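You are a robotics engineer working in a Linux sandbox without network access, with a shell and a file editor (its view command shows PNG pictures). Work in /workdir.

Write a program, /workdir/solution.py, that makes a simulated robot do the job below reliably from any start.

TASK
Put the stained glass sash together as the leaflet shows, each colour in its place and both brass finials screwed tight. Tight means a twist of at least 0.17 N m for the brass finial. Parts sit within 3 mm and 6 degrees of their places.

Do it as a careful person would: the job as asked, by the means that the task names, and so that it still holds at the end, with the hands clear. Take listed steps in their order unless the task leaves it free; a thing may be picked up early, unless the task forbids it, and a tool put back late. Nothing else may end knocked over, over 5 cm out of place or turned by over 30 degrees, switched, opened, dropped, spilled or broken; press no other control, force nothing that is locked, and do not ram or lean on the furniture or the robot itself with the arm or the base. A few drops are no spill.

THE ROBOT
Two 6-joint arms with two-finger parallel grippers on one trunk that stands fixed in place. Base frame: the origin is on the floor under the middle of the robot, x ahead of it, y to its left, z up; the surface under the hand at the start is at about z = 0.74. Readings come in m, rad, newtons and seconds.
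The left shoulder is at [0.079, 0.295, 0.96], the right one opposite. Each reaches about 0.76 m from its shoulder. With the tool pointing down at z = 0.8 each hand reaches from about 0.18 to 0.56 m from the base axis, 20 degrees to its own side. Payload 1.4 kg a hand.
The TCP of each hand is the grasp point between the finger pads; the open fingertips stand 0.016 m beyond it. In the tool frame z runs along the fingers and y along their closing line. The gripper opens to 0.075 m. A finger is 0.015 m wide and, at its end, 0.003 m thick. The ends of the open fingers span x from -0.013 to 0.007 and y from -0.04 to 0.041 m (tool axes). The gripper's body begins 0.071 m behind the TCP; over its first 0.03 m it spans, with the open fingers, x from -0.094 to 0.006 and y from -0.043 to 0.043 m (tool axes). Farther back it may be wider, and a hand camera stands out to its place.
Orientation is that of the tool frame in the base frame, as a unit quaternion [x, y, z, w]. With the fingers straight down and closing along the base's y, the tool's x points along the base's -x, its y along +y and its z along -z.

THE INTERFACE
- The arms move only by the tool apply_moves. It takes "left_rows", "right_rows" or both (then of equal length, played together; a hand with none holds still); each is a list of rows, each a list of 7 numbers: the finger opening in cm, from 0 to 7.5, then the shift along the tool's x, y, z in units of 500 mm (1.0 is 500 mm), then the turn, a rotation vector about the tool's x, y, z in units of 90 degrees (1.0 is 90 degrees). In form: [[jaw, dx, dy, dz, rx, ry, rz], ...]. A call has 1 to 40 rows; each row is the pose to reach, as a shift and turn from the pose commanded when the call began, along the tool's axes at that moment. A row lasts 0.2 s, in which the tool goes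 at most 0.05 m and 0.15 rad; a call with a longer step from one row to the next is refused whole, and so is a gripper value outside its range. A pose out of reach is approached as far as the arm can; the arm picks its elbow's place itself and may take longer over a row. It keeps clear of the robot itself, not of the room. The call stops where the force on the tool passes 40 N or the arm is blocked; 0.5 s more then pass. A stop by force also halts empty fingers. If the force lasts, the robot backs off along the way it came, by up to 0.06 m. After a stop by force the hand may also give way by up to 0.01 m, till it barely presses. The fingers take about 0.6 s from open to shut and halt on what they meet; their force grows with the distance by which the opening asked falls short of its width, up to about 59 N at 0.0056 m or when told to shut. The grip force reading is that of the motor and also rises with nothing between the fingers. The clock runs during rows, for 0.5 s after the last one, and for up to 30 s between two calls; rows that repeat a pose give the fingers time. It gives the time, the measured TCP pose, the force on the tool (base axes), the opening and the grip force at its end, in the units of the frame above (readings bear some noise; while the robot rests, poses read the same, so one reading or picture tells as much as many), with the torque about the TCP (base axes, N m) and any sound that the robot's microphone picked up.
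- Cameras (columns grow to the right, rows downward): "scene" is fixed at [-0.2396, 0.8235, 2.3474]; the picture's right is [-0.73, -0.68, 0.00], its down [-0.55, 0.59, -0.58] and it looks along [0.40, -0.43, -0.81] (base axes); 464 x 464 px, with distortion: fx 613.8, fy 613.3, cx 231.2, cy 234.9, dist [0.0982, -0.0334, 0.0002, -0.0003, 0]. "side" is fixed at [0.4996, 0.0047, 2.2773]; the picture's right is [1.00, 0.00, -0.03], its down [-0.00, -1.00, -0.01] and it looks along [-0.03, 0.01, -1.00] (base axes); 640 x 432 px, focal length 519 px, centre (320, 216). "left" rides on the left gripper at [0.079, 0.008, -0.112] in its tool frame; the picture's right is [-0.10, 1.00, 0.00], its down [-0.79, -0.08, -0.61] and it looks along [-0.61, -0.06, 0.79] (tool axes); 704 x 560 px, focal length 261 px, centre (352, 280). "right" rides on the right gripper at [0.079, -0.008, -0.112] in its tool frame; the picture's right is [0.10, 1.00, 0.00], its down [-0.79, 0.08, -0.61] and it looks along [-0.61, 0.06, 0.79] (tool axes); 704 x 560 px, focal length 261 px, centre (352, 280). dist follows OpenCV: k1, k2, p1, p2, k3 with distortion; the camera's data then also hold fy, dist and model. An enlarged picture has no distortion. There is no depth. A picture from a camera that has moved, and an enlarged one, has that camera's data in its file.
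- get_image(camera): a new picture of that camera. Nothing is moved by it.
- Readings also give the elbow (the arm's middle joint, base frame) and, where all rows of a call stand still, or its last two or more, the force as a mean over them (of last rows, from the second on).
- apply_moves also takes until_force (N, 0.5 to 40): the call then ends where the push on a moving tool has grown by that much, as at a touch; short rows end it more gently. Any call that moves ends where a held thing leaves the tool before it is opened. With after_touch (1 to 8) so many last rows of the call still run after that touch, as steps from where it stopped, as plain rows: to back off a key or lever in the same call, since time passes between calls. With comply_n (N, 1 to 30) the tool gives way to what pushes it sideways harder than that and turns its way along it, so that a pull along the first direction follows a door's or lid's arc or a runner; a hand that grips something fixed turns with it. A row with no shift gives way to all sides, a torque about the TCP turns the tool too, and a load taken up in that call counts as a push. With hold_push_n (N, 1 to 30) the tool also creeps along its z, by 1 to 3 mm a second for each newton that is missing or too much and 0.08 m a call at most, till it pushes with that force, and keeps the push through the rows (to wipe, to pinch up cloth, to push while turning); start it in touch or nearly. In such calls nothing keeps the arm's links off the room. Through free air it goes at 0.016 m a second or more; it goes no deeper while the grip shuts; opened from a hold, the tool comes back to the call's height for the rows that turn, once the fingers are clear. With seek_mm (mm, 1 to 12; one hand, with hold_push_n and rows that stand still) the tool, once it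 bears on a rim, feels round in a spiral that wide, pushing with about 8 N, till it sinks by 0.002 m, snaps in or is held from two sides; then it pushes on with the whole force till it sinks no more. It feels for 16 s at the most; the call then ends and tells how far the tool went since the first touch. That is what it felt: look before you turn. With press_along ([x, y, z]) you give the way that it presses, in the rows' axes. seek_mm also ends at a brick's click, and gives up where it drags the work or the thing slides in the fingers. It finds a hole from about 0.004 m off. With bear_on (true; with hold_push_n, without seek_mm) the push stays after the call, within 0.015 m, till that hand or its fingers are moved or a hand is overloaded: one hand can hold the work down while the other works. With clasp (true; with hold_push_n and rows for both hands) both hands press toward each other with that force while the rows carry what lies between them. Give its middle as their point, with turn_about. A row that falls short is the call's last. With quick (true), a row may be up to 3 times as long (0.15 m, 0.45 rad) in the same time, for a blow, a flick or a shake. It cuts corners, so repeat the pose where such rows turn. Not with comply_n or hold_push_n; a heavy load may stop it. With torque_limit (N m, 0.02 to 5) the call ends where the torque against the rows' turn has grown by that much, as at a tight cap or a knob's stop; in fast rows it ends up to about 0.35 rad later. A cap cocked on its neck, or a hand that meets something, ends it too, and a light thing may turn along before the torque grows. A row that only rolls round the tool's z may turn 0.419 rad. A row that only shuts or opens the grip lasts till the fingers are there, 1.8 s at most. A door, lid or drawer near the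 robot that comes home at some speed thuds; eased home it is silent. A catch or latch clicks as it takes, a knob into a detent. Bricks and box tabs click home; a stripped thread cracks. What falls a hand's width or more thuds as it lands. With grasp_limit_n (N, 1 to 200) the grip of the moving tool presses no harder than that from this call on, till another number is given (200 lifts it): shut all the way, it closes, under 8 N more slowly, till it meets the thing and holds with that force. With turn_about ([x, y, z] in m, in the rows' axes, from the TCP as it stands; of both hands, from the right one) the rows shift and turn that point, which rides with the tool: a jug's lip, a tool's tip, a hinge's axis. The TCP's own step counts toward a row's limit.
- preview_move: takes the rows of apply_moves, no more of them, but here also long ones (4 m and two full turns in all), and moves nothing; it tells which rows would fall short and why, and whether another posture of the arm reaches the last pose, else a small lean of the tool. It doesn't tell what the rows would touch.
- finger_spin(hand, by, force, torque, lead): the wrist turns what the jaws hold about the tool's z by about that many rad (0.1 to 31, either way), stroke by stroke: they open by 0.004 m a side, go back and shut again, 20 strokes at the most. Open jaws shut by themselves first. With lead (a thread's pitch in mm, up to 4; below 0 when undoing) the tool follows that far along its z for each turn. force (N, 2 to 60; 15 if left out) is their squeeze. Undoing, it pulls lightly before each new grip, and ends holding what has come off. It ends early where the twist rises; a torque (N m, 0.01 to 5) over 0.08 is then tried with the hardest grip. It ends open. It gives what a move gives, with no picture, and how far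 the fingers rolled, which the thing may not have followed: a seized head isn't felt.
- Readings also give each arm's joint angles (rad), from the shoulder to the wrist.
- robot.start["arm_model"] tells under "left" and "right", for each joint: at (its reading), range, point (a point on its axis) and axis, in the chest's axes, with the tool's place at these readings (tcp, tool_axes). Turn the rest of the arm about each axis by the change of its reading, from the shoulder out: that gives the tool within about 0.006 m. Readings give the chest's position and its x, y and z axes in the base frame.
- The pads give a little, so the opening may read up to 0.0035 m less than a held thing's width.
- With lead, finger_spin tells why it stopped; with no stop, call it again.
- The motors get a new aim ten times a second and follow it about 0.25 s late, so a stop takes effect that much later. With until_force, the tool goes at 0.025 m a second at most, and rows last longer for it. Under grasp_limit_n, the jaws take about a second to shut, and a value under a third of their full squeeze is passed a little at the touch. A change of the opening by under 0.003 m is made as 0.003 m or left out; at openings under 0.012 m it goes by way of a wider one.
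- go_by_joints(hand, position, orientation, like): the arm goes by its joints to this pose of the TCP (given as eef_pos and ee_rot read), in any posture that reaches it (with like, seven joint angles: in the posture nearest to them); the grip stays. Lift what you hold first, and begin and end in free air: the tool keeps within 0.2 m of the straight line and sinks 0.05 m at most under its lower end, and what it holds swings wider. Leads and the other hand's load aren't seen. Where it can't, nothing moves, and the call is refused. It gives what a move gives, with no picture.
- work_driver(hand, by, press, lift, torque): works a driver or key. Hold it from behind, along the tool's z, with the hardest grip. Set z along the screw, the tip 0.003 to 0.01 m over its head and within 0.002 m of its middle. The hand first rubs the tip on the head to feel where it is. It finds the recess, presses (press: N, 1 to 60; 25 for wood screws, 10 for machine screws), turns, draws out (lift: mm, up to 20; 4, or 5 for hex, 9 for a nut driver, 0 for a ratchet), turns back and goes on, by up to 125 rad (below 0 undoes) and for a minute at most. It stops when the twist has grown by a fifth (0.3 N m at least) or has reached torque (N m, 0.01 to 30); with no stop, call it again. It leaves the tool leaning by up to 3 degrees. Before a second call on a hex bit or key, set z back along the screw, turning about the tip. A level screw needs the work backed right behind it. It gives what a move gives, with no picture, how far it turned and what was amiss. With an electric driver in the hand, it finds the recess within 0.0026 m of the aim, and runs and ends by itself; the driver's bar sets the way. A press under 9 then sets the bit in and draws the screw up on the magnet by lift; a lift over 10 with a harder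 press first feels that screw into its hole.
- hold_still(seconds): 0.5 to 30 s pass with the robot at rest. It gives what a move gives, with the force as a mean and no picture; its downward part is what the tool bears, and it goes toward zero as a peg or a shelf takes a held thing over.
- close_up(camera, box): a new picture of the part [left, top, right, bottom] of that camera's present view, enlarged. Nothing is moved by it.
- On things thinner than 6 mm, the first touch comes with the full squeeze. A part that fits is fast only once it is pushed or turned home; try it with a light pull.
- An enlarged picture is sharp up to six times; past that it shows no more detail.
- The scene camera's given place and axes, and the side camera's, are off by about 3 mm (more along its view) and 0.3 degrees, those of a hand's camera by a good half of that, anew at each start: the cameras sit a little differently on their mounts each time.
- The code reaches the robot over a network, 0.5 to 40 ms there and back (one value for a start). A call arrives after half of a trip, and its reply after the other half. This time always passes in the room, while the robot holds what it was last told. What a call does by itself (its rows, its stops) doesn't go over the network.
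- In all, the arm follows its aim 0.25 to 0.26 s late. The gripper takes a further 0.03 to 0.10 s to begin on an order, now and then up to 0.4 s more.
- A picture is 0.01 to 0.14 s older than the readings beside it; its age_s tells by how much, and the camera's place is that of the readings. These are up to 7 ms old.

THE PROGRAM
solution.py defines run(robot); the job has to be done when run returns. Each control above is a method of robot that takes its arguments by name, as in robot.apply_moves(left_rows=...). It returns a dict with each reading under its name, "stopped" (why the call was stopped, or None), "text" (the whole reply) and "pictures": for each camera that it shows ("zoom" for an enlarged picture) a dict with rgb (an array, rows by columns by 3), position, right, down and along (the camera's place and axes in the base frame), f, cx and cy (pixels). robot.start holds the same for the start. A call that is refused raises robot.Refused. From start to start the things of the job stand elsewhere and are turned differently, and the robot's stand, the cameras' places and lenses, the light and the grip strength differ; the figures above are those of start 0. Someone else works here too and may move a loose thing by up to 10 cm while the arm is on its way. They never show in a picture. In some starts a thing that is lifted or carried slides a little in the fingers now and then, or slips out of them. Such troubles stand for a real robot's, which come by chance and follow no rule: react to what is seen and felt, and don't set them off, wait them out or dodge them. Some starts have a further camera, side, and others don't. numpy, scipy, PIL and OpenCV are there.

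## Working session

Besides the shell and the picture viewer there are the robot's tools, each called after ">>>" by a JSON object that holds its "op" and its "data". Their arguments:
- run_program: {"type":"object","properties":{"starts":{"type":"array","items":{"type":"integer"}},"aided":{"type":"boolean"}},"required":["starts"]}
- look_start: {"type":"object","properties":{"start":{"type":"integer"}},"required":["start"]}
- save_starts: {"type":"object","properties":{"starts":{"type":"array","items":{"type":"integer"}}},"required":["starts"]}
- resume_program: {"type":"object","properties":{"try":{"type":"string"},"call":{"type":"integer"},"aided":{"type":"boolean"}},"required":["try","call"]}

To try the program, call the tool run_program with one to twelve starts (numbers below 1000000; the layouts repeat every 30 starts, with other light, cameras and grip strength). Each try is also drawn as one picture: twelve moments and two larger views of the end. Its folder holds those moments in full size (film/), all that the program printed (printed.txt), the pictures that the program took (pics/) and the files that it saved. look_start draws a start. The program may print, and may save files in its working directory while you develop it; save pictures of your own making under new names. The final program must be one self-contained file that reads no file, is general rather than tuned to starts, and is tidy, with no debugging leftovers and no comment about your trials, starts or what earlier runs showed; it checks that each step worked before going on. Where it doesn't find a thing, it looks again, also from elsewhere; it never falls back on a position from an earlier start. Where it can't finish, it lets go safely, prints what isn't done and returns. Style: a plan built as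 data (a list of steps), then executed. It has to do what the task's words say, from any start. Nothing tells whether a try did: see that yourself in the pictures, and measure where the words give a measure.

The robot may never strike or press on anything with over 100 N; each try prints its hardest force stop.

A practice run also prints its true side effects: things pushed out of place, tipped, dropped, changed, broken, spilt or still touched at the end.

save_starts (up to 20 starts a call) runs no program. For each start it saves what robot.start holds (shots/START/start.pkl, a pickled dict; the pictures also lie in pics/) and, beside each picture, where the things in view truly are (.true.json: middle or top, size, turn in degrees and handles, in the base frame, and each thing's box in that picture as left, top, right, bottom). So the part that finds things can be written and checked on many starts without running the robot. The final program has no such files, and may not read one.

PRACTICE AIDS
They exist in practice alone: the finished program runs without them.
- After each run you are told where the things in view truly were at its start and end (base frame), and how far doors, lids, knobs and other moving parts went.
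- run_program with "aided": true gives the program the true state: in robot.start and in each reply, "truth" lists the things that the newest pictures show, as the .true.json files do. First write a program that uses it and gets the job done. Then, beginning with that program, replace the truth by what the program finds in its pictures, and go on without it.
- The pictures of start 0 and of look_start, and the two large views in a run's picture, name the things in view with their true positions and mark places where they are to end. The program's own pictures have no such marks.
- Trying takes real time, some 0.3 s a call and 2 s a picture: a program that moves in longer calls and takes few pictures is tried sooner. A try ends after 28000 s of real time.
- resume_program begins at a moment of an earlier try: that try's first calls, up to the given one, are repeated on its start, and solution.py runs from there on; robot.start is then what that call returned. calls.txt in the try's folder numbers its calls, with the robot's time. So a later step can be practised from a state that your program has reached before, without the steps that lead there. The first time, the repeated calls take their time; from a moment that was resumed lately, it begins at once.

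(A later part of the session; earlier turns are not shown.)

>>> {"op": "run_program", "data": {"starts": [263,266,271,273,280,287,274,135,331,336,343,347]}}

```text
start 263: the program ran to its end; ended at 619 s after 365 calls; force stops 0; side effects: none; picture: runs/036_start263/film.png
truly, at the start (base frame, m): sash frame middle [0.652, 0.006, 0.837], turned 140.0 degrees; upright bar middle [0.449, 0.374, 0.828], turned -82.0 degrees; upright bar middle [0.519, 0.385, 0.828], turned -82.0 degrees; blue pane middle [0.374, 0.236, 0.778], turned -105.0 degrees; red pane middle [0.509, -0.285, 0.778], turned -73.0 degrees; blue pane middle [0.395, -0.32, 0.778], turned -73.0 degrees; yellow pane middle [0.452, -0.303, 0.778], turned -73.0 degrees; green pane middle [0.491, 0.205, 0.778], turned -105.0 degrees; yellow pane middle [0.433, 0.22, 0.778], turned -105.0 degrees; cross bar middle [0.355, 0.405, 0.747], turned -47.0 degrees; cross bar middle [0.415, -0.175, 0.747], turned -14.0 degrees; cross bar middle [0.665, -0.203, 0.747], turned 104.0 degrees; head rail middle [0.303, -0.192, 0.75], turned 82.0 degrees; brass finial middle [0.694, 0.252, 0.752], turned -58.0 degrees; brass finial middle [0.528, -0.185, 0.752], turned 36.0 degrees; mullion block middle [0.484, 0.379, 0.751], turned -82.0 degrees
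truly, at the end (base frame, m): sash frame middle [0.327, -0.024, 0.837], turned 90.0 degrees; upright bar middle [0.326, 0.019, 0.831], turned 90.0 degrees; upright bar middle [0.327, -0.068, 0.831], turned 91.0 degrees; blue pane middle [0.326, 0.063, 0.798], turned -90.0 degrees; red pane middle [0.413, -0.194, 0.742], turned -20.0 degrees; blue pane middle [0.394, -0.321, 0.778], turned -73.0 degrees; yellow pane middle [0.451, -0.303, 0.778], turned -73.0 degrees; green pane middle [0.49, 0.205, 0.778], turned -105.0 degrees; yellow pane middle [0.432, 0.22, 0.778], turned -105.0 degrees; cross bar middle [0.355, 0.405, 0.747], turned -47.0 degrees; cross bar middle [0.4, 0.479, 0.747], turned -35.0 degrees; cross bar middle [0.398, -0.48, 0.747], turned 174.0 degrees; head rail middle [0.457, -0.56, 0.75], turned -4.0 degrees; brass finial middle [0.325, 0.531, 0.752], turned -134.0 degrees; brass finial middle [0.44, -0.412, 0.752], turned 155.0 degrees; pane rack middle [0.451, -0.303, 0.75], turned -73.0 degrees
done 5 of 19 troubles 4 ["Trouble('no hand can bring the red pane to its seat')"]

start 266: the program ran to its end; ended at 824 s after 488 calls; force stops 0; side effects: none; picture: runs/036_start266/film.png
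truly, at the start (base frame, m): sash frame middle [0.48, -0.165, 0.837], turned 91.0 degrees; upright bar middle [0.432, 0.193, 0.828], turned -124.0 degrees; upright bar middle [0.491, 0.154, 0.828], turned -124.0 degrees; blue pane middle [0.597, 0.155, 0.778], turned -106.0 degrees; red pane middle [0.606, -0.463, 0.778], turned -94.0 degrees; blue pane middle [0.486, -0.455, 0.778], turned -94.0 degrees; yellow pane middle [0.546, -0.459, 0.778], turned -94.0 degrees; green pane middle [0.712, 0.122, 0.778], turned -106.0 degrees; yellow pane middle [0.655, 0.138, 0.778], turned -106.0 degrees; cross bar middle [0.336, 0.264, 0.747], turned 1.0 degrees; cross bar middle [0.584, -0.185, 0.747], turned 95.0 degrees; cross bar middle [0.336, -0.517, 0.747], turned -22.0 degrees; head rail middle [0.38, -0.284, 0.75], turned -86.0 degrees; brass finial middle [0.381, -0.01, 0.752], turned -89.0 degrees; brass finial middle [0.306, -0.004, 0.752], turned 152.0 degrees; mullion block middle [0.461, 0.173, 0.751], turned -124.0 degrees
truly, at the end (base frame, m): sash frame middle [0.376, -0.051, 0.837], turned 90.0 degrees; upright bar middle [0.376, -0.008, 0.831], turned 90.0 degrees; upright bar middle [0.376, -0.094, 0.831], turned 90.0 degrees; blue pane middle [0.376, 0.036, 0.798], turned -91.0 degrees; red pane middle [0.555, -0.462, 0.778], turned -93.0 degrees; blue pane middle [0.435, -0.455, 0.778], turned -93.0 degrees; yellow pane middle [0.495, -0.459, 0.778], turned -93.0 degrees; green pane middle [0.553, 0.163, 0.778], turned -106.0 degrees; yellow pane middle [0.495, 0.18, 0.778], turned -106.0 degrees; cross bar middle [0.336, 0.264, 0.747], turned 1.0 degrees; cross bar middle [0.3, -0.301, 0.747], turned -69.0 degrees; cross bar middle [0.336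, -0.517, 0.747], turned -22.0 degrees; head rail middle [0.481, 0.379, 0.75], turned -170.0 degrees; brass finial middle [0.336, -0.407, 0.752], turned -34.0 degrees; brass finial middle [0.414, 0.465, 0.752], turned 54.0 degrees; pane rack middle [0.494, 0.18, 0.75], turned -106.0 degrees
done 5 of 19 troubles 3 ['302:dropped blue pane']

start 271: the program ran to its end; ended at 453 s after 282 calls; force stops 0; side effects: none; picture: runs/036_start271/film.png
truly, at the start (base frame, m): sash frame middle [0.663, 0.039, 0.837], turned -59.0 degrees; upright bar middle [0.326, 0.428, 0.828], turned -103.0 degrees; upright bar middle [0.394, 0.412, 0.828], turned -103.0 degrees; blue pane middle [0.308, 0.287, 0.778], turned -90.0 degrees; red pane middle [0.489, -0.266, 0.778], turned -102.0 degrees; blue pane middle [0.372, -0.24, 0.778], turned -102.0 degrees; yellow pane middle [0.431, -0.253, 0.778], turned -102.0 degrees; green pane middle [0.428, 0.287, 0.778], turned -90.0 degrees; yellow pane middle [0.368, 0.287, 0.778], turned -90.0 degrees; cross bar middle [0.682, 0.268, 0.747], turned 8.0 degrees; cross bar middle [0.458, 0.06, 0.747], turned -138.0 degrees; cross bar middle [0.521, -0.027, 0.747], turned -85.0 degrees; head rail middle [0.304, 0.033, 0.75], turned -70.0 degrees; brass finial middle [0.613, 0.435, 0.752], turned -116.0 degrees; brass finial middle [0.433, -0.111, 0.752], turned 110.0 degrees; mullion block middle [0.36, 0.42, 0.751], turned -103.0 degrees
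truly, at the end (base frame, m): sash frame middle [0.337, 0.029, 0.837], turned -88.0 degrees; upright bar middle [0.336, 0.072, 0.831], turned 91.0 degrees; upright bar middle [0.339, -0.015, 0.831], turned 92.0 degrees; blue pane middle [0.345, 0.281, 0.767], turned -90.0 degrees; red pane middle [0.337, 0.028, 0.798], turned -88.0 degrees; blue pane middle [0.334, 0.116, 0.798], turned -88.0 degrees; yellow pane middle [0.43, -0.253, 0.778], turned -102.0 degrees; green pane middle [0.429, 0.287, 0.778], turned -90.0 degrees; yellow pane middle [0.372, 0.287, 0.778], turned -90.0 degrees; cross bar middle [0.54, 0.3, 0.747], turned 40.0 degrees; cross bar middle [0.32, 0.56, 0.747], turned -114.0 degrees; cross bar middle [0.42, -0.359, 0.747], turned -13.0 degrees; head rail middle [0.38, -0.459, 0.75], turned 135.0 degrees; brass finial middle [0.613, 0.435, 0.752], turned -116.0 degrees; brass finial middle [0.332, -0.545, 0.752], turned -62.0 degrees; pane rack middle [0.369, 0.287, 0.75], turned -90.0 degrees
done 6 of 19 troubles 3 ["Trouble('no hand can bring the blue pane to its seat')"]

start 273: the program ran to its end; ended at 748 s after 392 calls; force stops 0; side effects: none; picture: runs/036_start273/film.png
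truly, at the start (base frame, m): sash frame middle [0.593, 0.056, 0.837], turned -24.0 degrees; upright bar middle [0.382, 0.425, 0.828], turned -100.0 degrees; upright bar middle [0.451, 0.413, 0.828], turned -100.0 degrees; blue pane middle [0.324, 0.286, 0.778], turned -88.0 degrees; red pane middle [0.395, -0.246, 0.778], turned -89.0 degrees; blue pane middle [0.275, -0.249, 0.778], turned -89.0 degrees; yellow pane middle [0.335, -0.248, 0.778], turned -89.0 degrees; green pane middle [0.444, 0.29, 0.778], turned -88.0 degrees; yellow pane middle [0.384, 0.288, 0.778], turned -88.0 degrees; cross bar middle [0.221, 0.352, 0.747], turned -152.0 degrees; cross bar middle [0.51, -0.121, 0.747], turned -116.0 degrees; cross bar middle [0.326, -0.388, 0.747], turned -176.0 degrees; head rail middle [0.294, 0.086, 0.75], turned 133.0 degrees; brass finial middle [0.292, 0.384, 0.752], turned 97.0 degrees; brass finial middle [0.483, -0.203, 0.752], turned -133.0 degrees; pane rack middle [0.384, 0.288, 0.75], turned -88.0 degrees
truly, at the end (base frame, m): sash frame middle [0.372, 0.012, 0.837], turned 90.0 degrees; upright bar middle [0.373, 0.056, 0.831], turned -90.0 degrees; upright bar middle [0.372, -0.031, 0.831], turned 90.0 degrees; blue pane middle [0.372, 0.099, 0.798], turned -90.0 degrees; red pane middle [0.44, -0.223, 0.746], turned -84.0 degrees; blue pane middle [0.275, -0.249, 0.778], turned -89.0 degrees; yellow pane middle [0.335, -0.248, 0.778], turned -89.0 degrees; green pane middle [0.44, 0.289, 0.778], turned -88.0 degrees; yellow pane middle [0.383, 0.288, 0.778], turned -88.0 degrees; cross bar middle [0.481, 0.139, 0.747], turned 88.0 degrees; cross bar middle [0.36, -0.52, 0.747], turned 94.0 degrees; cross bar middle [0.44, -0.359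, 0.747], turned -171.0 degrees; head rail middle [0.26, 0.017, 0.75], turned -95.0 degrees; brass finial middle [0.378, 0.528, 0.752], turned -175.0 degrees; brass finial middle [0.435, -0.445, 0.752], turned 125.0 degrees; pane rack middle [0.335, -0.248, 0.75], turned -89.0 degrees
done 5 of 19 troubles 6 ["Trouble('no hand can bring the red pane to its seat')"]

start 280: the program ran to its end; ended at 990 s after 629 calls; force stops 0; side effects: none; picture: runs/036_start280/film.png
truly, at the start (base frame, m): sash frame middle [0.686, -0.023, 0.837], turned 122.0 degrees; upright bar middle [0.427, 0.28, 0.828], turned -89.0 degrees; upright bar middle [0.497, 0.281, 0.828], turned -89.0 degrees; blue pane middle [0.572, 0.209, 0.778], turned -86.0 degrees; red pane middle [0.605, -0.332, 0.778], turned -61.0 degrees; blue pane middle [0.5, -0.389, 0.778], turned -61.0 degrees; yellow pane middle [0.552, -0.36, 0.778], turned -61.0 degrees; green pane middle [0.692, 0.218, 0.778], turned -86.0 degrees; yellow pane middle [0.632, 0.214, 0.778], turned -86.0 degrees; cross bar middle [0.533, 0.096, 0.747], turned -104.0 degrees; cross bar middle [0.441, 0.145, 0.747], turned -2.0 degrees; cross bar middle [0.357, -0.32, 0.747], turned -85.0 degrees; head rail middle [0.439, -0.05, 0.75], turned -97.0 degrees; brass finial middle [0.353, 0.316, 0.752], turned 177.0 degrees; brass finial middle [0.391, -0.429, 0.752], turned -134.0 degrees; mullion block middle [0.462, 0.281, 0.751], turned -89.0 degrees
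truly, at the end (base frame, m): sash frame middle [0.366, 0.074, 0.837], turned 90.0 degrees; upright bar middle [0.366, 0.031, 0.831], turned -90.0 degrees; upright bar middle [0.366, 0.118, 0.831], turned -89.0 degrees; blue pane middle [0.367, 0.162, 0.798], turned -90.0 degrees; red pane middle [0.366, 0.074, 0.798], turned -90.0 degrees; blue pane middle [0.365, -0.013, 0.798], turned 90.0 degrees; yellow pane middle [0.537, -0.361, 0.778], turned -62.0 degrees; green pane middle [0.56, 0.267, 0.778], turned -72.0 degrees; yellow pane middle [0.507, 0.249, 0.778], turned -72.0 degrees; cross bar middle [0.404, 0.421, 0.747], turned 98.0 degrees; cross bar middle [0.44, -0.28, 0.747], turned 48.0 degrees; cross bar middle [0.366, -0.013, 0.834], turned -90.0 degrees; head rail middle [0.479, -0.18, 0.75], turned 155.0 degrees; brass finial middle [0.353, 0.542, 0.752], turned -126.0 degrees; brass finial middle [0.391, -0.429, 0.752], turned -134.0 degrees; mullion block middle [0.523, -0.043, 0.751], turned -142.0 degrees
done 8 of 19 troubles 3 ['572:dropped cross bar']

start 287: the program ran to its end; ended at 451 s after 246 calls; force stops 0; side effects: none; picture: runs/036_start287/film.png
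truly, at the start (base frame, m): sash frame middle [0.48, 0.0, 0.837], turned -90.0 degrees; upright bar middle [0.279, 0.266, 0.828], turned -60.0 degrees; upright bar middle [0.339, 0.302, 0.828], turned -60.0 degrees; blue pane middle [0.435, 0.281, 0.778], turned -105.0 degrees; red pane middle [0.416, -0.267, 0.778], turned -77.0 degrees; blue pane middle [0.299, -0.295, 0.778], turned -77.0 degrees; yellow pane middle [0.358, -0.281, 0.778], turned -77.0 degrees; green pane middle [0.551, 0.25, 0.778], turned -105.0 degrees; yellow pane middle [0.493, 0.266, 0.778], turned -105.0 degrees; cross bar middle [0.41, -0.016, 0.747], turned 77.0 degrees; cross bar middle [0.555, -0.099, 0.747], turned 89.0 degrees; cross bar middle [0.547, 0.011, 0.747], turned 92.0 degrees; head rail middle [0.311, -0.038, 0.75], turned 86.0 degrees; brass finial middle [0.665, 0.017, 0.752], turned -167.0 degrees; brass finial middle [0.401, -0.176, 0.752], turned -130.0 degrees; pane rack middle [0.358, -0.281, 0.75], turned -77.0 degrees
truly, at the end (base frame, m): sash frame middle [0.326, 0.011, 0.837], turned -100.0 degrees; upright bar middle [0.318, -0.032, 0.831], turned -100.0 degrees; upright bar middle [0.333, 0.054, 0.831], turned -100.0 degrees; blue pane middle [0.341, 0.097, 0.798], turned 80.0 degrees; red pane middle [0.445, -0.204, 0.746], turned -49.0 degrees; blue pane middle [0.299, -0.295, 0.778], turned -77.0 degrees; yellow pane middle [0.357, -0.281, 0.778], turned -77.0 degrees; green pane middle [0.55, 0.25, 0.778], turned -105.0 degrees; yellow pane middle [0.492, 0.266, 0.778], turned -105.0 degrees; cross bar middle [0.41, -0.016, 0.747], turned 77.0 degrees; cross bar middle [0.555, -0.099, 0.747], turned 89.0 degrees; cross bar middle [0.42, -0.38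, 0.747], turned 4.0 degrees; head rail middle [0.44, 0.459, 0.75], turned -180.0 degrees; brass finial middle [0.393, -0.484, 0.752], turned -55.0 degrees; brass finial middle [0.461, 0.15, 0.752], turned -1.0 degrees; pane rack middle [0.492, 0.266, 0.75], turned -105.0 degrees
done 5 of 19 troubles 3 ["Trouble('no hand can bring the red pane to its seat')"]

start 274: the program ran to its end; ended at 933 s after 600 calls; force stops 0; side effects: none; picture: runs/036_start274/film.png
truly, at the start (base frame, m): sash frame middle [0.511, -0.037, 0.837], turned -83.0 degrees; upright bar middle [0.371, 0.38, 0.828], turned -80.0 degrees; upright bar middle [0.44, 0.392, 0.828], turned -80.0 degrees; blue pane middle [0.492, 0.201, 0.778], turned -86.0 degrees; red pane middle [0.534, -0.303, 0.778], turned -105.0 degrees; blue pane middle [0.418, -0.271, 0.778], turned -105.0 degrees; yellow pane middle [0.476, -0.287, 0.778], turned -105.0 degrees; green pane middle [0.612, 0.21, 0.778], turned -86.0 degrees; yellow pane middle [0.552, 0.205, 0.778], turned -86.0 degrees; cross bar middle [0.364, 0.193, 0.747], turned -69.0 degrees; cross bar middle [0.257, -0.15, 0.747], turned 87.0 degrees; cross bar middle [0.69, 0.09, 0.747], turned 132.0 degrees; head rail middle [0.311, -0.081, 0.75], turned -86.0 degrees; brass finial middle [0.694, 0.276, 0.752], turned -36.0 degrees; brass finial middle [0.412, -0.169, 0.752], turned -134.0 degrees; mullion block middle [0.406, 0.386, 0.751], turned -80.0 degrees
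truly, at the end (base frame, m): sash frame middle [0.364, 0.036, 0.837], turned -80.0 degrees; upright bar middle [0.357, 0.079, 0.831], turned -80.0 degrees; upright bar middle [0.372, -0.008, 0.831], turned -80.0 degrees; blue pane middle [0.35, 0.122, 0.798], turned -81.0 degrees; red pane middle [0.365, 0.036, 0.798], turned -80.0 degrees; blue pane middle [0.379, -0.051, 0.798], turned 100.0 degrees; yellow pane middle [0.473, -0.286, 0.778], turned -104.0 degrees; green pane middle [0.601, 0.223, 0.778], turned -72.0 degrees; yellow pane middle [0.544, 0.204, 0.778], turned -72.0 degrees; cross bar middle [0.382, 0.5, 0.747], turned 60.0 degrees; cross bar middle [0.257, -0.15, 0.747], turned 87.0 degrees; cross bar middle [0.523, -0.101, 0.747], turned 116.0 degrees; head rail middle [0.4, -0.401, 0.75], turned -13.0 degrees; brass finial middle [0.311, 0.561, 0.752], turned -82.0 degrees; brass finial middle [0.28, 0.011, 0.752], turned -175.0 degrees; pane rack middle [0.473, -0.286, 0.75], turned -104.0 degrees
done 7 of 19 troubles 2 ['425:dropped blue pane']

start 135: the program ran to its end; ended at 850 s after 503 calls; force stops 0; side effects: none; picture: runs/036_start135/film.png
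truly, at the start (base frame, m): sash frame middle [0.661, 0.074, 0.837], turned -166.0 degrees; upright bar middle [0.51, 0.373, 0.828], turned -120.0 degrees; upright bar middle [0.571, 0.338, 0.828], turned -120.0 degrees; blue pane middle [0.471, 0.23, 0.778], turned -99.0 degrees; red pane middle [0.595, -0.309, 0.778], turned -112.0 degrees; blue pane middle [0.484, -0.265, 0.778], turned -112.0 degrees; yellow pane middle [0.54, -0.287, 0.778], turned -112.0 degrees; green pane middle [0.589, 0.212, 0.778], turned -99.0 degrees; yellow pane middle [0.53, 0.221, 0.778], turned -99.0 degrees; cross bar middle [0.479, -0.158, 0.747], turned 133.0 degrees; cross bar middle [0.346, 0.173, 0.747], turned 62.0 degrees; cross bar middle [0.714, -0.057, 0.747], turned -91.0 degrees; head rail middle [0.336, -0.041, 0.75], turned -96.0 degrees; brass finial middle [0.393, 0.271, 0.752], turned 111.0 degrees; brass finial middle [0.548, -0.13, 0.752], turned -109.0 degrees; mullion block middle [0.541, 0.356, 0.751], turned -120.0 degrees
truly, at the end (base frame, m): sash frame middle [0.37, -0.076, 0.837], turned -91.0 degrees; upright bar middle [0.371, -0.033, 0.831], turned 89.0 degrees; upright bar middle [0.369, -0.12, 0.831], turned -92.0 degrees; blue pane middle [0.372, 0.012, 0.798], turned 89.0 degrees; red pane middle [0.37, -0.076, 0.798], turned -91.0 degrees; blue pane middle [0.368, -0.164, 0.798], turned -91.0 degrees; yellow pane middle [0.519, -0.286, 0.778], turned -112.0 degrees; green pane middle [0.562, 0.214, 0.778], turned -98.0 degrees; yellow pane middle [0.503, 0.223, 0.778], turned -98.0 degrees; cross bar middle [0.368, -0.164, 0.834], turned -91.0 degrees; cross bar middle [0.37, -0.076, 0.834], turned 89.0 degrees; cross bar middle [0.372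, 0.011, 0.834], turned -91.0 degrees; head rail middle [0.503, 0.482, 0.75], turned 8.0 degrees; brass finial middle [0.374, 0.36, 0.752], turned 113.0 degrees; brass finial middle [0.548, -0.13, 0.752], turned -109.0 degrees; pane rack middle [0.502, 0.223, 0.75], turned -98.0 degrees
done 10 of 19 troubles 1 ['463:the right hand was stopped: stopped in row 1 (right hand): t']

start 331: the program ran to its end; ended at 732 s after 449 calls; force stops 0; side effects: none; picture: runs/036_start331/film.png
truly, at the start (base frame, m): sash frame middle [0.663, 0.039, 0.837], turned -59.0 degrees; upright bar middle [0.326, 0.428, 0.828], turned -103.0 degrees; upright bar middle [0.394, 0.412, 0.828], turned -103.0 degrees; blue pane middle [0.308, 0.287, 0.778], turned -90.0 degrees; red pane middle [0.489, -0.266, 0.778], turned -102.0 degrees; blue pane middle [0.372, -0.24, 0.778], turned -102.0 degrees; yellow pane middle [0.431, -0.253, 0.778], turned -102.0 degrees; green pane middle [0.428, 0.287, 0.778], turned -90.0 degrees; yellow pane middle [0.368, 0.287, 0.778], turned -90.0 degrees; cross bar middle [0.682, 0.268, 0.747], turned 8.0 degrees; cross bar middle [0.458, 0.06, 0.747], turned -138.0 degrees; cross bar middle [0.521, -0.027, 0.747], turned -85.0 degrees; head rail middle [0.304, 0.033, 0.75], turned -70.0 degrees; brass finial middle [0.613, 0.435, 0.752], turned -116.0 degrees; brass finial middle [0.433, -0.111, 0.752], turned 110.0 degrees; pane rack middle [0.368, 0.287, 0.75], turned -90.0 degrees
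truly, at the end (base frame, m): sash frame middle [0.334, 0.023, 0.837], turned -91.0 degrees; upright bar middle [0.334, 0.067, 0.831], turned 90.0 degrees; upright bar middle [0.333, -0.02, 0.831], turned 89.0 degrees; blue pane middle [0.334, 0.111, 0.798], turned -91.0 degrees; red pane middle [0.334, 0.024, 0.798], turned -90.0 degrees; blue pane middle [0.332, -0.064, 0.798], turned -91.0 degrees; yellow pane middle [0.43, -0.253, 0.778], turned -103.0 degrees; green pane middle [0.428, 0.287, 0.778], turned -90.0 degrees; yellow pane middle [0.368, 0.287, 0.778], turned -90.0 degrees; cross bar middle [0.542, 0.298, 0.747], turned 40.0 degrees; cross bar middle [0.32, 0.56, 0.747], turned -114.0 degrees; cross bar middle [0.419, -0.36, 0.747], turned -13.0 degrees; head rail middle [0.439, -0.44, 0.75], turned 172.0 degrees; brass finial middle [0.613, 0.435, 0.752], turned -116.0 degrees; brass finial middle [0.357, -0.529, 0.752], turned -178.0 degrees; pane rack middle [0.43, -0.253, 0.75], turned -103.0 degrees
done 7 of 19 troubles 2 ['346:dropped blue pane']

start 336: the program ran to its end; ended at 823 s after 529 calls; force stops 0; side effects: none; picture: runs/036_start336/film.png
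truly, at the start (base frame, m): sash frame middle [0.651, 0.03, 0.837], turned 143.0 degrees; upright bar middle [0.42, 0.428, 0.828], turned -120.0 degrees; upright bar middle [0.48, 0.393, 0.828], turned -120.0 degrees; blue pane middle [0.432, 0.279, 0.778], turned -112.0 degrees; red pane middle [0.582, -0.313, 0.778], turned -107.0 degrees; blue pane middle [0.467, -0.278, 0.778], turned -107.0 degrees; yellow pane middle [0.524, -0.296, 0.778], turned -107.0 degrees; green pane middle [0.543, 0.234, 0.778], turned -112.0 degrees; yellow pane middle [0.487, 0.257, 0.778], turned -112.0 degrees; cross bar middle [0.628, 0.22, 0.747], turned 66.0 degrees; cross bar middle [0.448, -0.02, 0.747], turned -79.0 degrees; cross bar middle [0.554, -0.193, 0.747], turned -169.0 degrees; head rail middle [0.322, 0.028, 0.75], turned 99.0 degrees; brass finial middle [0.294, 0.352, 0.752], turned 134.0 degrees; brass finial middle [0.348, -0.215, 0.752], turned 92.0 degrees; mullion block middle [0.45, 0.41, 0.751], turned -120.0 degrees
truly, at the end (base frame, m): sash frame middle [0.36, 0.002, 0.837], turned 92.0 degrees; upright bar middle [0.358, 0.046, 0.831], turned 92.0 degrees; upright bar middle [0.361, -0.042, 0.831], turned 92.0 degrees; blue pane middle [0.357, 0.09, 0.798], turned -88.0 degrees; red pane middle [0.36, 0.003, 0.798], turned -88.0 degrees; blue pane middle [0.363, -0.085, 0.798], turned -88.0 degrees; yellow pane middle [0.521, -0.295, 0.778], turned -107.0 degrees; green pane middle [0.543, 0.234, 0.778], turned -112.0 degrees; yellow pane middle [0.487, 0.257, 0.778], turned -112.0 degrees; cross bar middle [0.34, 0.521, 0.747], turned -98.0 degrees; cross bar middle [0.363, -0.085, 0.834], turned -88.0 degrees; cross bar middle [0.554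, -0.193, 0.747], turned -169.0 degrees; head rail middle [0.321, -0.443, 0.75], turned -92.0 degrees; brass finial middle [0.294, 0.352, 0.752], turned 134.0 degrees; brass finial middle [0.398, -0.225, 0.752], turned -171.0 degrees; pane rack middle [0.52, -0.294, 0.75], turned -107.0 degrees
done 8 of 19 troubles 3 ["486:the frame isn't where it was"]

start 343: the program ran to its end; ended at 832 s after 516 calls; force stops 0; side effects: none; picture: runs/036_start343/film.png
truly, at the start (base frame, m): sash frame middle [0.51, 0.035, 0.837], turned 98.0 degrees; upright bar middle [0.461, 0.429, 0.828], turned -104.0 degrees; upright bar middle [0.53, 0.412, 0.828], turned -104.0 degrees; blue pane middle [0.574, 0.281, 0.778], turned -82.0 degrees; red pane middle [0.553, -0.256, 0.778], turned -84.0 degrees; blue pane middle [0.434, -0.269, 0.778], turned -84.0 degrees; yellow pane middle [0.493, -0.262, 0.778], turned -84.0 degrees; green pane middle [0.692, 0.299, 0.778], turned -82.0 degrees; yellow pane middle [0.633, 0.29, 0.778], turned -82.0 degrees; cross bar middle [0.467, 0.277, 0.747], turned 123.0 degrees; cross bar middle [0.662, 0.125, 0.747], turned -93.0 degrees; cross bar middle [0.366, 0.057, 0.747], turned -77.0 degrees; head rail middle [0.305, 0.004, 0.75], turned -87.0 degrees; brass finial middle [0.322, 0.216, 0.752], turned 93.0 degrees; brass finial middle [0.616, -0.103, 0.752], turned -175.0 degrees; pane rack middle [0.493, -0.262, 0.75], turned -84.0 degrees
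truly, at the end (base frame, m): sash frame middle [0.35, -0.014, 0.837], turned 99.0 degrees; upright bar middle [0.343, 0.029, 0.831], turned 99.0 degrees; upright bar middle [0.357, -0.058, 0.831], turned 99.0 degrees; blue pane middle [0.474, 0.073, 0.742], turned -57.0 degrees; red pane middle [0.35, -0.014, 0.798], turned -81.0 degrees; blue pane middle [0.336, 0.072, 0.798], turned -81.0 degrees; yellow pane middle [0.493, -0.262, 0.778], turned -84.0 degrees; green pane middle [0.587, 0.239, 0.778], turned -81.0 degrees; yellow pane middle [0.527, 0.229, 0.778], turned -81.0 degrees; cross bar middle [0.382, 0.341, 0.747], turned 168.0 degrees; cross bar middle [0.384, 0.481, 0.747], turned -103.0 degrees; cross bar middle [0.382, -0.479, 0.747], turned 161.0 degrees; head rail middle [0.44, -0.38, 0.75], turned -173.0 degrees; brass finial middle [0.322, 0.216, 0.752], turned 93.0 degrees; brass finial middle [0.616, -0.103, 0.752], turned -175.0 degrees; pane rack middle [0.493, -0.263, 0.75], turned -84.0 degrees
done 6 of 19 troubles 4 ['348:the right hand was stopped: stopped in row 4 (right hand): t']

start 347: the program ran to its end; ended at 651 s after 338 calls; force stops 0; side effects: none; picture: runs/036_start347/film.png
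truly, at the start (base frame, m): sash frame middle [0.48, 0.0, 0.837], turned -90.0 degrees; upright bar middle [0.279, 0.266, 0.828], turned -60.0 degrees; upright bar middle [0.339, 0.302, 0.828], turned -60.0 degrees; blue pane middle [0.435, 0.281, 0.778], turned -105.0 degrees; red pane middle [0.416, -0.267, 0.778], turned -77.0 degrees; blue pane middle [0.299, -0.295, 0.778], turned -77.0 degrees; yellow pane middle [0.358, -0.281, 0.778], turned -77.0 degrees; green pane middle [0.551, 0.25, 0.778], turned -105.0 degrees; yellow pane middle [0.493, 0.266, 0.778], turned -105.0 degrees; cross bar middle [0.41, -0.016, 0.747], turned 77.0 degrees; cross bar middle [0.555, -0.099, 0.747], turned 89.0 degrees; cross bar middle [0.547, 0.011, 0.747], turned 92.0 degrees; head rail middle [0.311, -0.038, 0.75], turned 86.0 degrees; brass finial middle [0.665, 0.017, 0.752], turned -167.0 degrees; brass finial middle [0.401, -0.176, 0.752], turned -130.0 degrees; pane rack middle [0.358, -0.281, 0.75], turned -77.0 degrees
truly, at the end (base frame, m): sash frame middle [0.328, -0.001, 0.837], turned -100.0 degrees; upright bar middle [0.335, 0.042, 0.831], turned 82.0 degrees; upright bar middle [0.321, -0.044, 0.831], turned -100.0 degrees; blue pane middle [0.342, 0.085, 0.798], turned 80.0 degrees; red pane middle [0.468, -0.267, 0.746], turned 110.0 degrees; blue pane middle [0.299, -0.295, 0.778], turned -77.0 degrees; yellow pane middle [0.358, -0.281, 0.778], turned -77.0 degrees; green pane middle [0.55, 0.25, 0.778], turned -105.0 degrees; yellow pane middle [0.492, 0.266, 0.778], turned -105.0 degrees; cross bar middle [0.41, -0.016, 0.747], turned 77.0 degrees; cross bar middle [0.555, -0.099, 0.747], turned 89.0 degrees; cross bar middle [0.419, -0.379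, 0.747], turned 4.0 degrees; head rail middle [0.438, 0.459, 0.75], turned 178.0 degrees; brass finial middle [0.332, -0.504, 0.752], turned 133.0 degrees; brass finial middle [0.468, -0.123, 0.752], turned -115.0 degrees; pane rack middle [0.358, -0.281, 0.75], turned -77.0 degrees
done 5 of 19 troubles 6 ["Trouble('no hand can bring the red pane to its seat')"]
```

```bash
cd /workdir
cat /tmp/a.out /tmp/b.out | grep -v " OK " ; for s in 263 271 273 287 347 343; do echo "== $s"; grep -e "###" -e DROP -e "prove.*True" -e hunt -e 'take .*pane' -e CARRY runs/036_start$s/log.txt | awk '/DROP/{f=1} f' | cut -c1-170 | sed 's/Couldn.t .* yet: //; s/ [0-9]*s w[0-9]*//' | tail -14; done
```

```text
== 263
[140] DROP upright after 0.14 [507.77 290.11 954.73]
[141] ### dropped upright.
[154]   prove upright True [60. 35.] 24 54 [608.17 348.38 752.  ] [-0.  1. -0.]
[185] CARRY upright to (45,-3,-212)
[237] CARRY frame to (33,-3,90)
[296] take blue pane left hand grasp [   4.   -0.   70. -177.    0.   31.]  at [37.4 23.6 77.8]
[342] take red pane right hand grasp [ -9.   0.  70.   0. 165.   0.]  at [ 51.  -28.5  77.8]
[351] DROP red pane after 0.13 [ 463.87 -180.29  878.11]
[352] ### dropped red pane.
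[365]   hunt red pane True 66 [ 414.1  -193.68  741.24] [0. 1. 0.]
[365] ### no hand can bring the red pane to its seat.
[365] ### no hand can bring the red pane to its seat.
== 271
[202] DROP blue pane after 0.08 [318.89 272.44 880.2 ]
[203] ### dropped blue pane.
[211]   prove blue pane True [36. 28.] 70 [367.24 277.96 742.  ] [-0.  1.  0.]
[211] take blue pane right hand grasp [ -2.   0.  69.   0. 155.   0.]  at [ 37.2 -24.   77.8]
[247] take red pane right hand grasp [ -9.   0.  70.   0. 165.   0.]  at [ 48.9 -26.6  77.8]
[282] ### no hand can bring the blue pane to its seat.
[282] ### no hand can bring the blue pane to its seat.
== 273
[303] DROP red pane after 0.06 [ 405.98 -222.37  856.13]
[304] ### dropped red pane.
[317]   hunt red pane True 47 [ 440.98 -222.76  744.45] [-0.01  0.99  0.11]
[317] CARRY cross bar to (36,-52,-86)
[338] CARRY cross bar to (48,16,-110)
[340] ### the cross bar isn't where it was.
[348]   prove cross bar True [28. 42.] 51 16 [281.72 419.72 747.  ] [0. 0. 1.]
[348] CARRY cross bar to (48,14,-92)
[363] CARRY finial to (48,-3,-84)
[366] ### the finial isn't where it was.
[373]   prove finial True [ 53. -20.] 56 55 56 55 35 28 14 [ 537.44 -209.13  752.5 ] [-1. -0.  0.]
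[373] CARRY finial to (45,-44,-145)
[392] ### no hand can bring the red pane to its seat.
[392] ### no hand can bring the red pane to its seat.
== 287
[216] DROP red pane after 0.05 [ 422.21 -223.54  833.26]
[217] ### dropped red pane.
[230]   hunt red pane True 69 [ 445.34 -204.49  744.66] [-0.    0.99  0.11]
[230] CARRY finial to (46,13,90)
[246] ### no hand can bring the red pane to its seat.
[246] ### no hand can bring the red pane to its seat.
== 347
[127] ### dropped upright.
[135]   prove upright True [25. 14.] 17 56 [252.41 129.8  750.  ] [-1.  0.  0.]
[167] CARRY upright to (48,-2,63)
[252] take blue pane left hand grasp [ -4.   0.  70.   0. 160.   0.]  at [43.5 28.2 77.8]
[285] take red pane right hand grasp [   9.   -0.   70. -178.    0.   23.]  at [ 41.6 -26.8  77.8]
[295] DROP red pane after 0.12 [ 413.42 -171.61  870.66]
[296] ### dropped red pane.
[313]   hunt red pane True 69 [ 468.67 -268.41  744.35] [-0.02  0.99  0.1 ]
[313] CARRY finial to (46,-13,67)
[316] ### the finial isn't where it was.
[325]   prove finial True [ 37. -14.] 40 40 41 40 12 24 24 [ 367.85 -151.54  752.5 ] [-1.  0.  0.]
[325] CARRY finial to (45,-12,-26)
[338] ### no hand can bring the red pane to its seat.
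[338] ### no hand can bring the red pane to its seat.
== 343
[268] CARRY head rail to (44,-40,-186)
[277] ### the right hand was stopped: stopped in row 5 (right hand): the held thing left the tool; the commanded pose
[281] CARRY head rail to (44,-38,-173)
[302] CARRY rack to (52,23,-261)
[320] CARRY frame to (35,-1,-260)
[336] CARRY red pane to (50,-46,41)
[336] take red pane right hand grasp [  27.   16.   32.  -11.  122. -122.]  at [ 51.7 -19.2  75.5]
[348] ### the right hand was stopped: stopped in row 4 (right hand): the held thing left the tool; the commanded pose
[365]   hunt red pane True 69 [ 521.82 -195.29  755.43] [0.16 0.95 0.25]
[365] CARRY red pane to (49,-5,-261)
[367] take red pane right hand grasp [  24.   17.   32.  -21.  116. -116.]  at [ 52.2 -19.5  75.5]
[382] take red pane right hand grasp [-37.  15.  32.  88.  24.  24.]  at [52.  -3.8 74.2]
[413] take red pane left hand grasp [-32.   0.  68.   0. 145.   0.]  at [46.8 22.  78.4]
[457] take red pane left hand grasp [ -9.   0.  70.   0. 165.   0.]  at [46.7 22.  77.8]
```

```bash
cd /workdir; export OMP_NUM_THREADS=1; cat scratch/mo.py; f=""; for s in 263 273 287 347 343; do f="$f $(ls runs/036_start$s/h*_0.jpg | tail -1)"; done; f="$f $(ls runs/036_start271/p0*.jpg | tail -1)"; echo $f; python scratch/mo.py /tmp/m.png 3 0.75 $f
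```

```text
import sys,cv2,numpy as np
# usage: mo.py out cols scale files...
out,cols,sc=sys.argv[1],int(sys.argv[2]),float(sys.argv[3])
ims=[]
for f in sys.argv[4:]:
    rot=f.endswith(':r'); f=f[:-2] if rot else f
    im=cv2.imread(f)
    if rot: im=im[::-1,::-1].copy()
    im=cv2.resize(im,None,fx=sc,fy=sc,interpolation=cv2.INTER_AREA if sc<1 else cv2.INTER_CUBIC)
    cv2.putText(im,f.split('/')[-1][:-4],(3,14),0,0.5,(0,255,255),1); ims.append(im)
H=max(i.shape[0] for i in ims);W=max(i.shape[1] for i in ims)
ims=[cv2.copyMakeBorder(i,0,H-i.shape[0],0,W-i.shape[1],0) for i in ims]
while len(ims)%cols: ims.append(ims[0]*0)
cv2.imwrite(out,np.vstack([np.hstack(ims[i:i+cols]) for i in range(0,len(ims),cols)]))
runs/036_start263/h0365_0.jpg runs/036_start273/h0317_0.jpg runs/036_start287/h0230_0.jpg runs/036_start347/h0313_0.jpg runs/036_start343/h0365_0.jpg runs/036_start271/p0211.jpg
```

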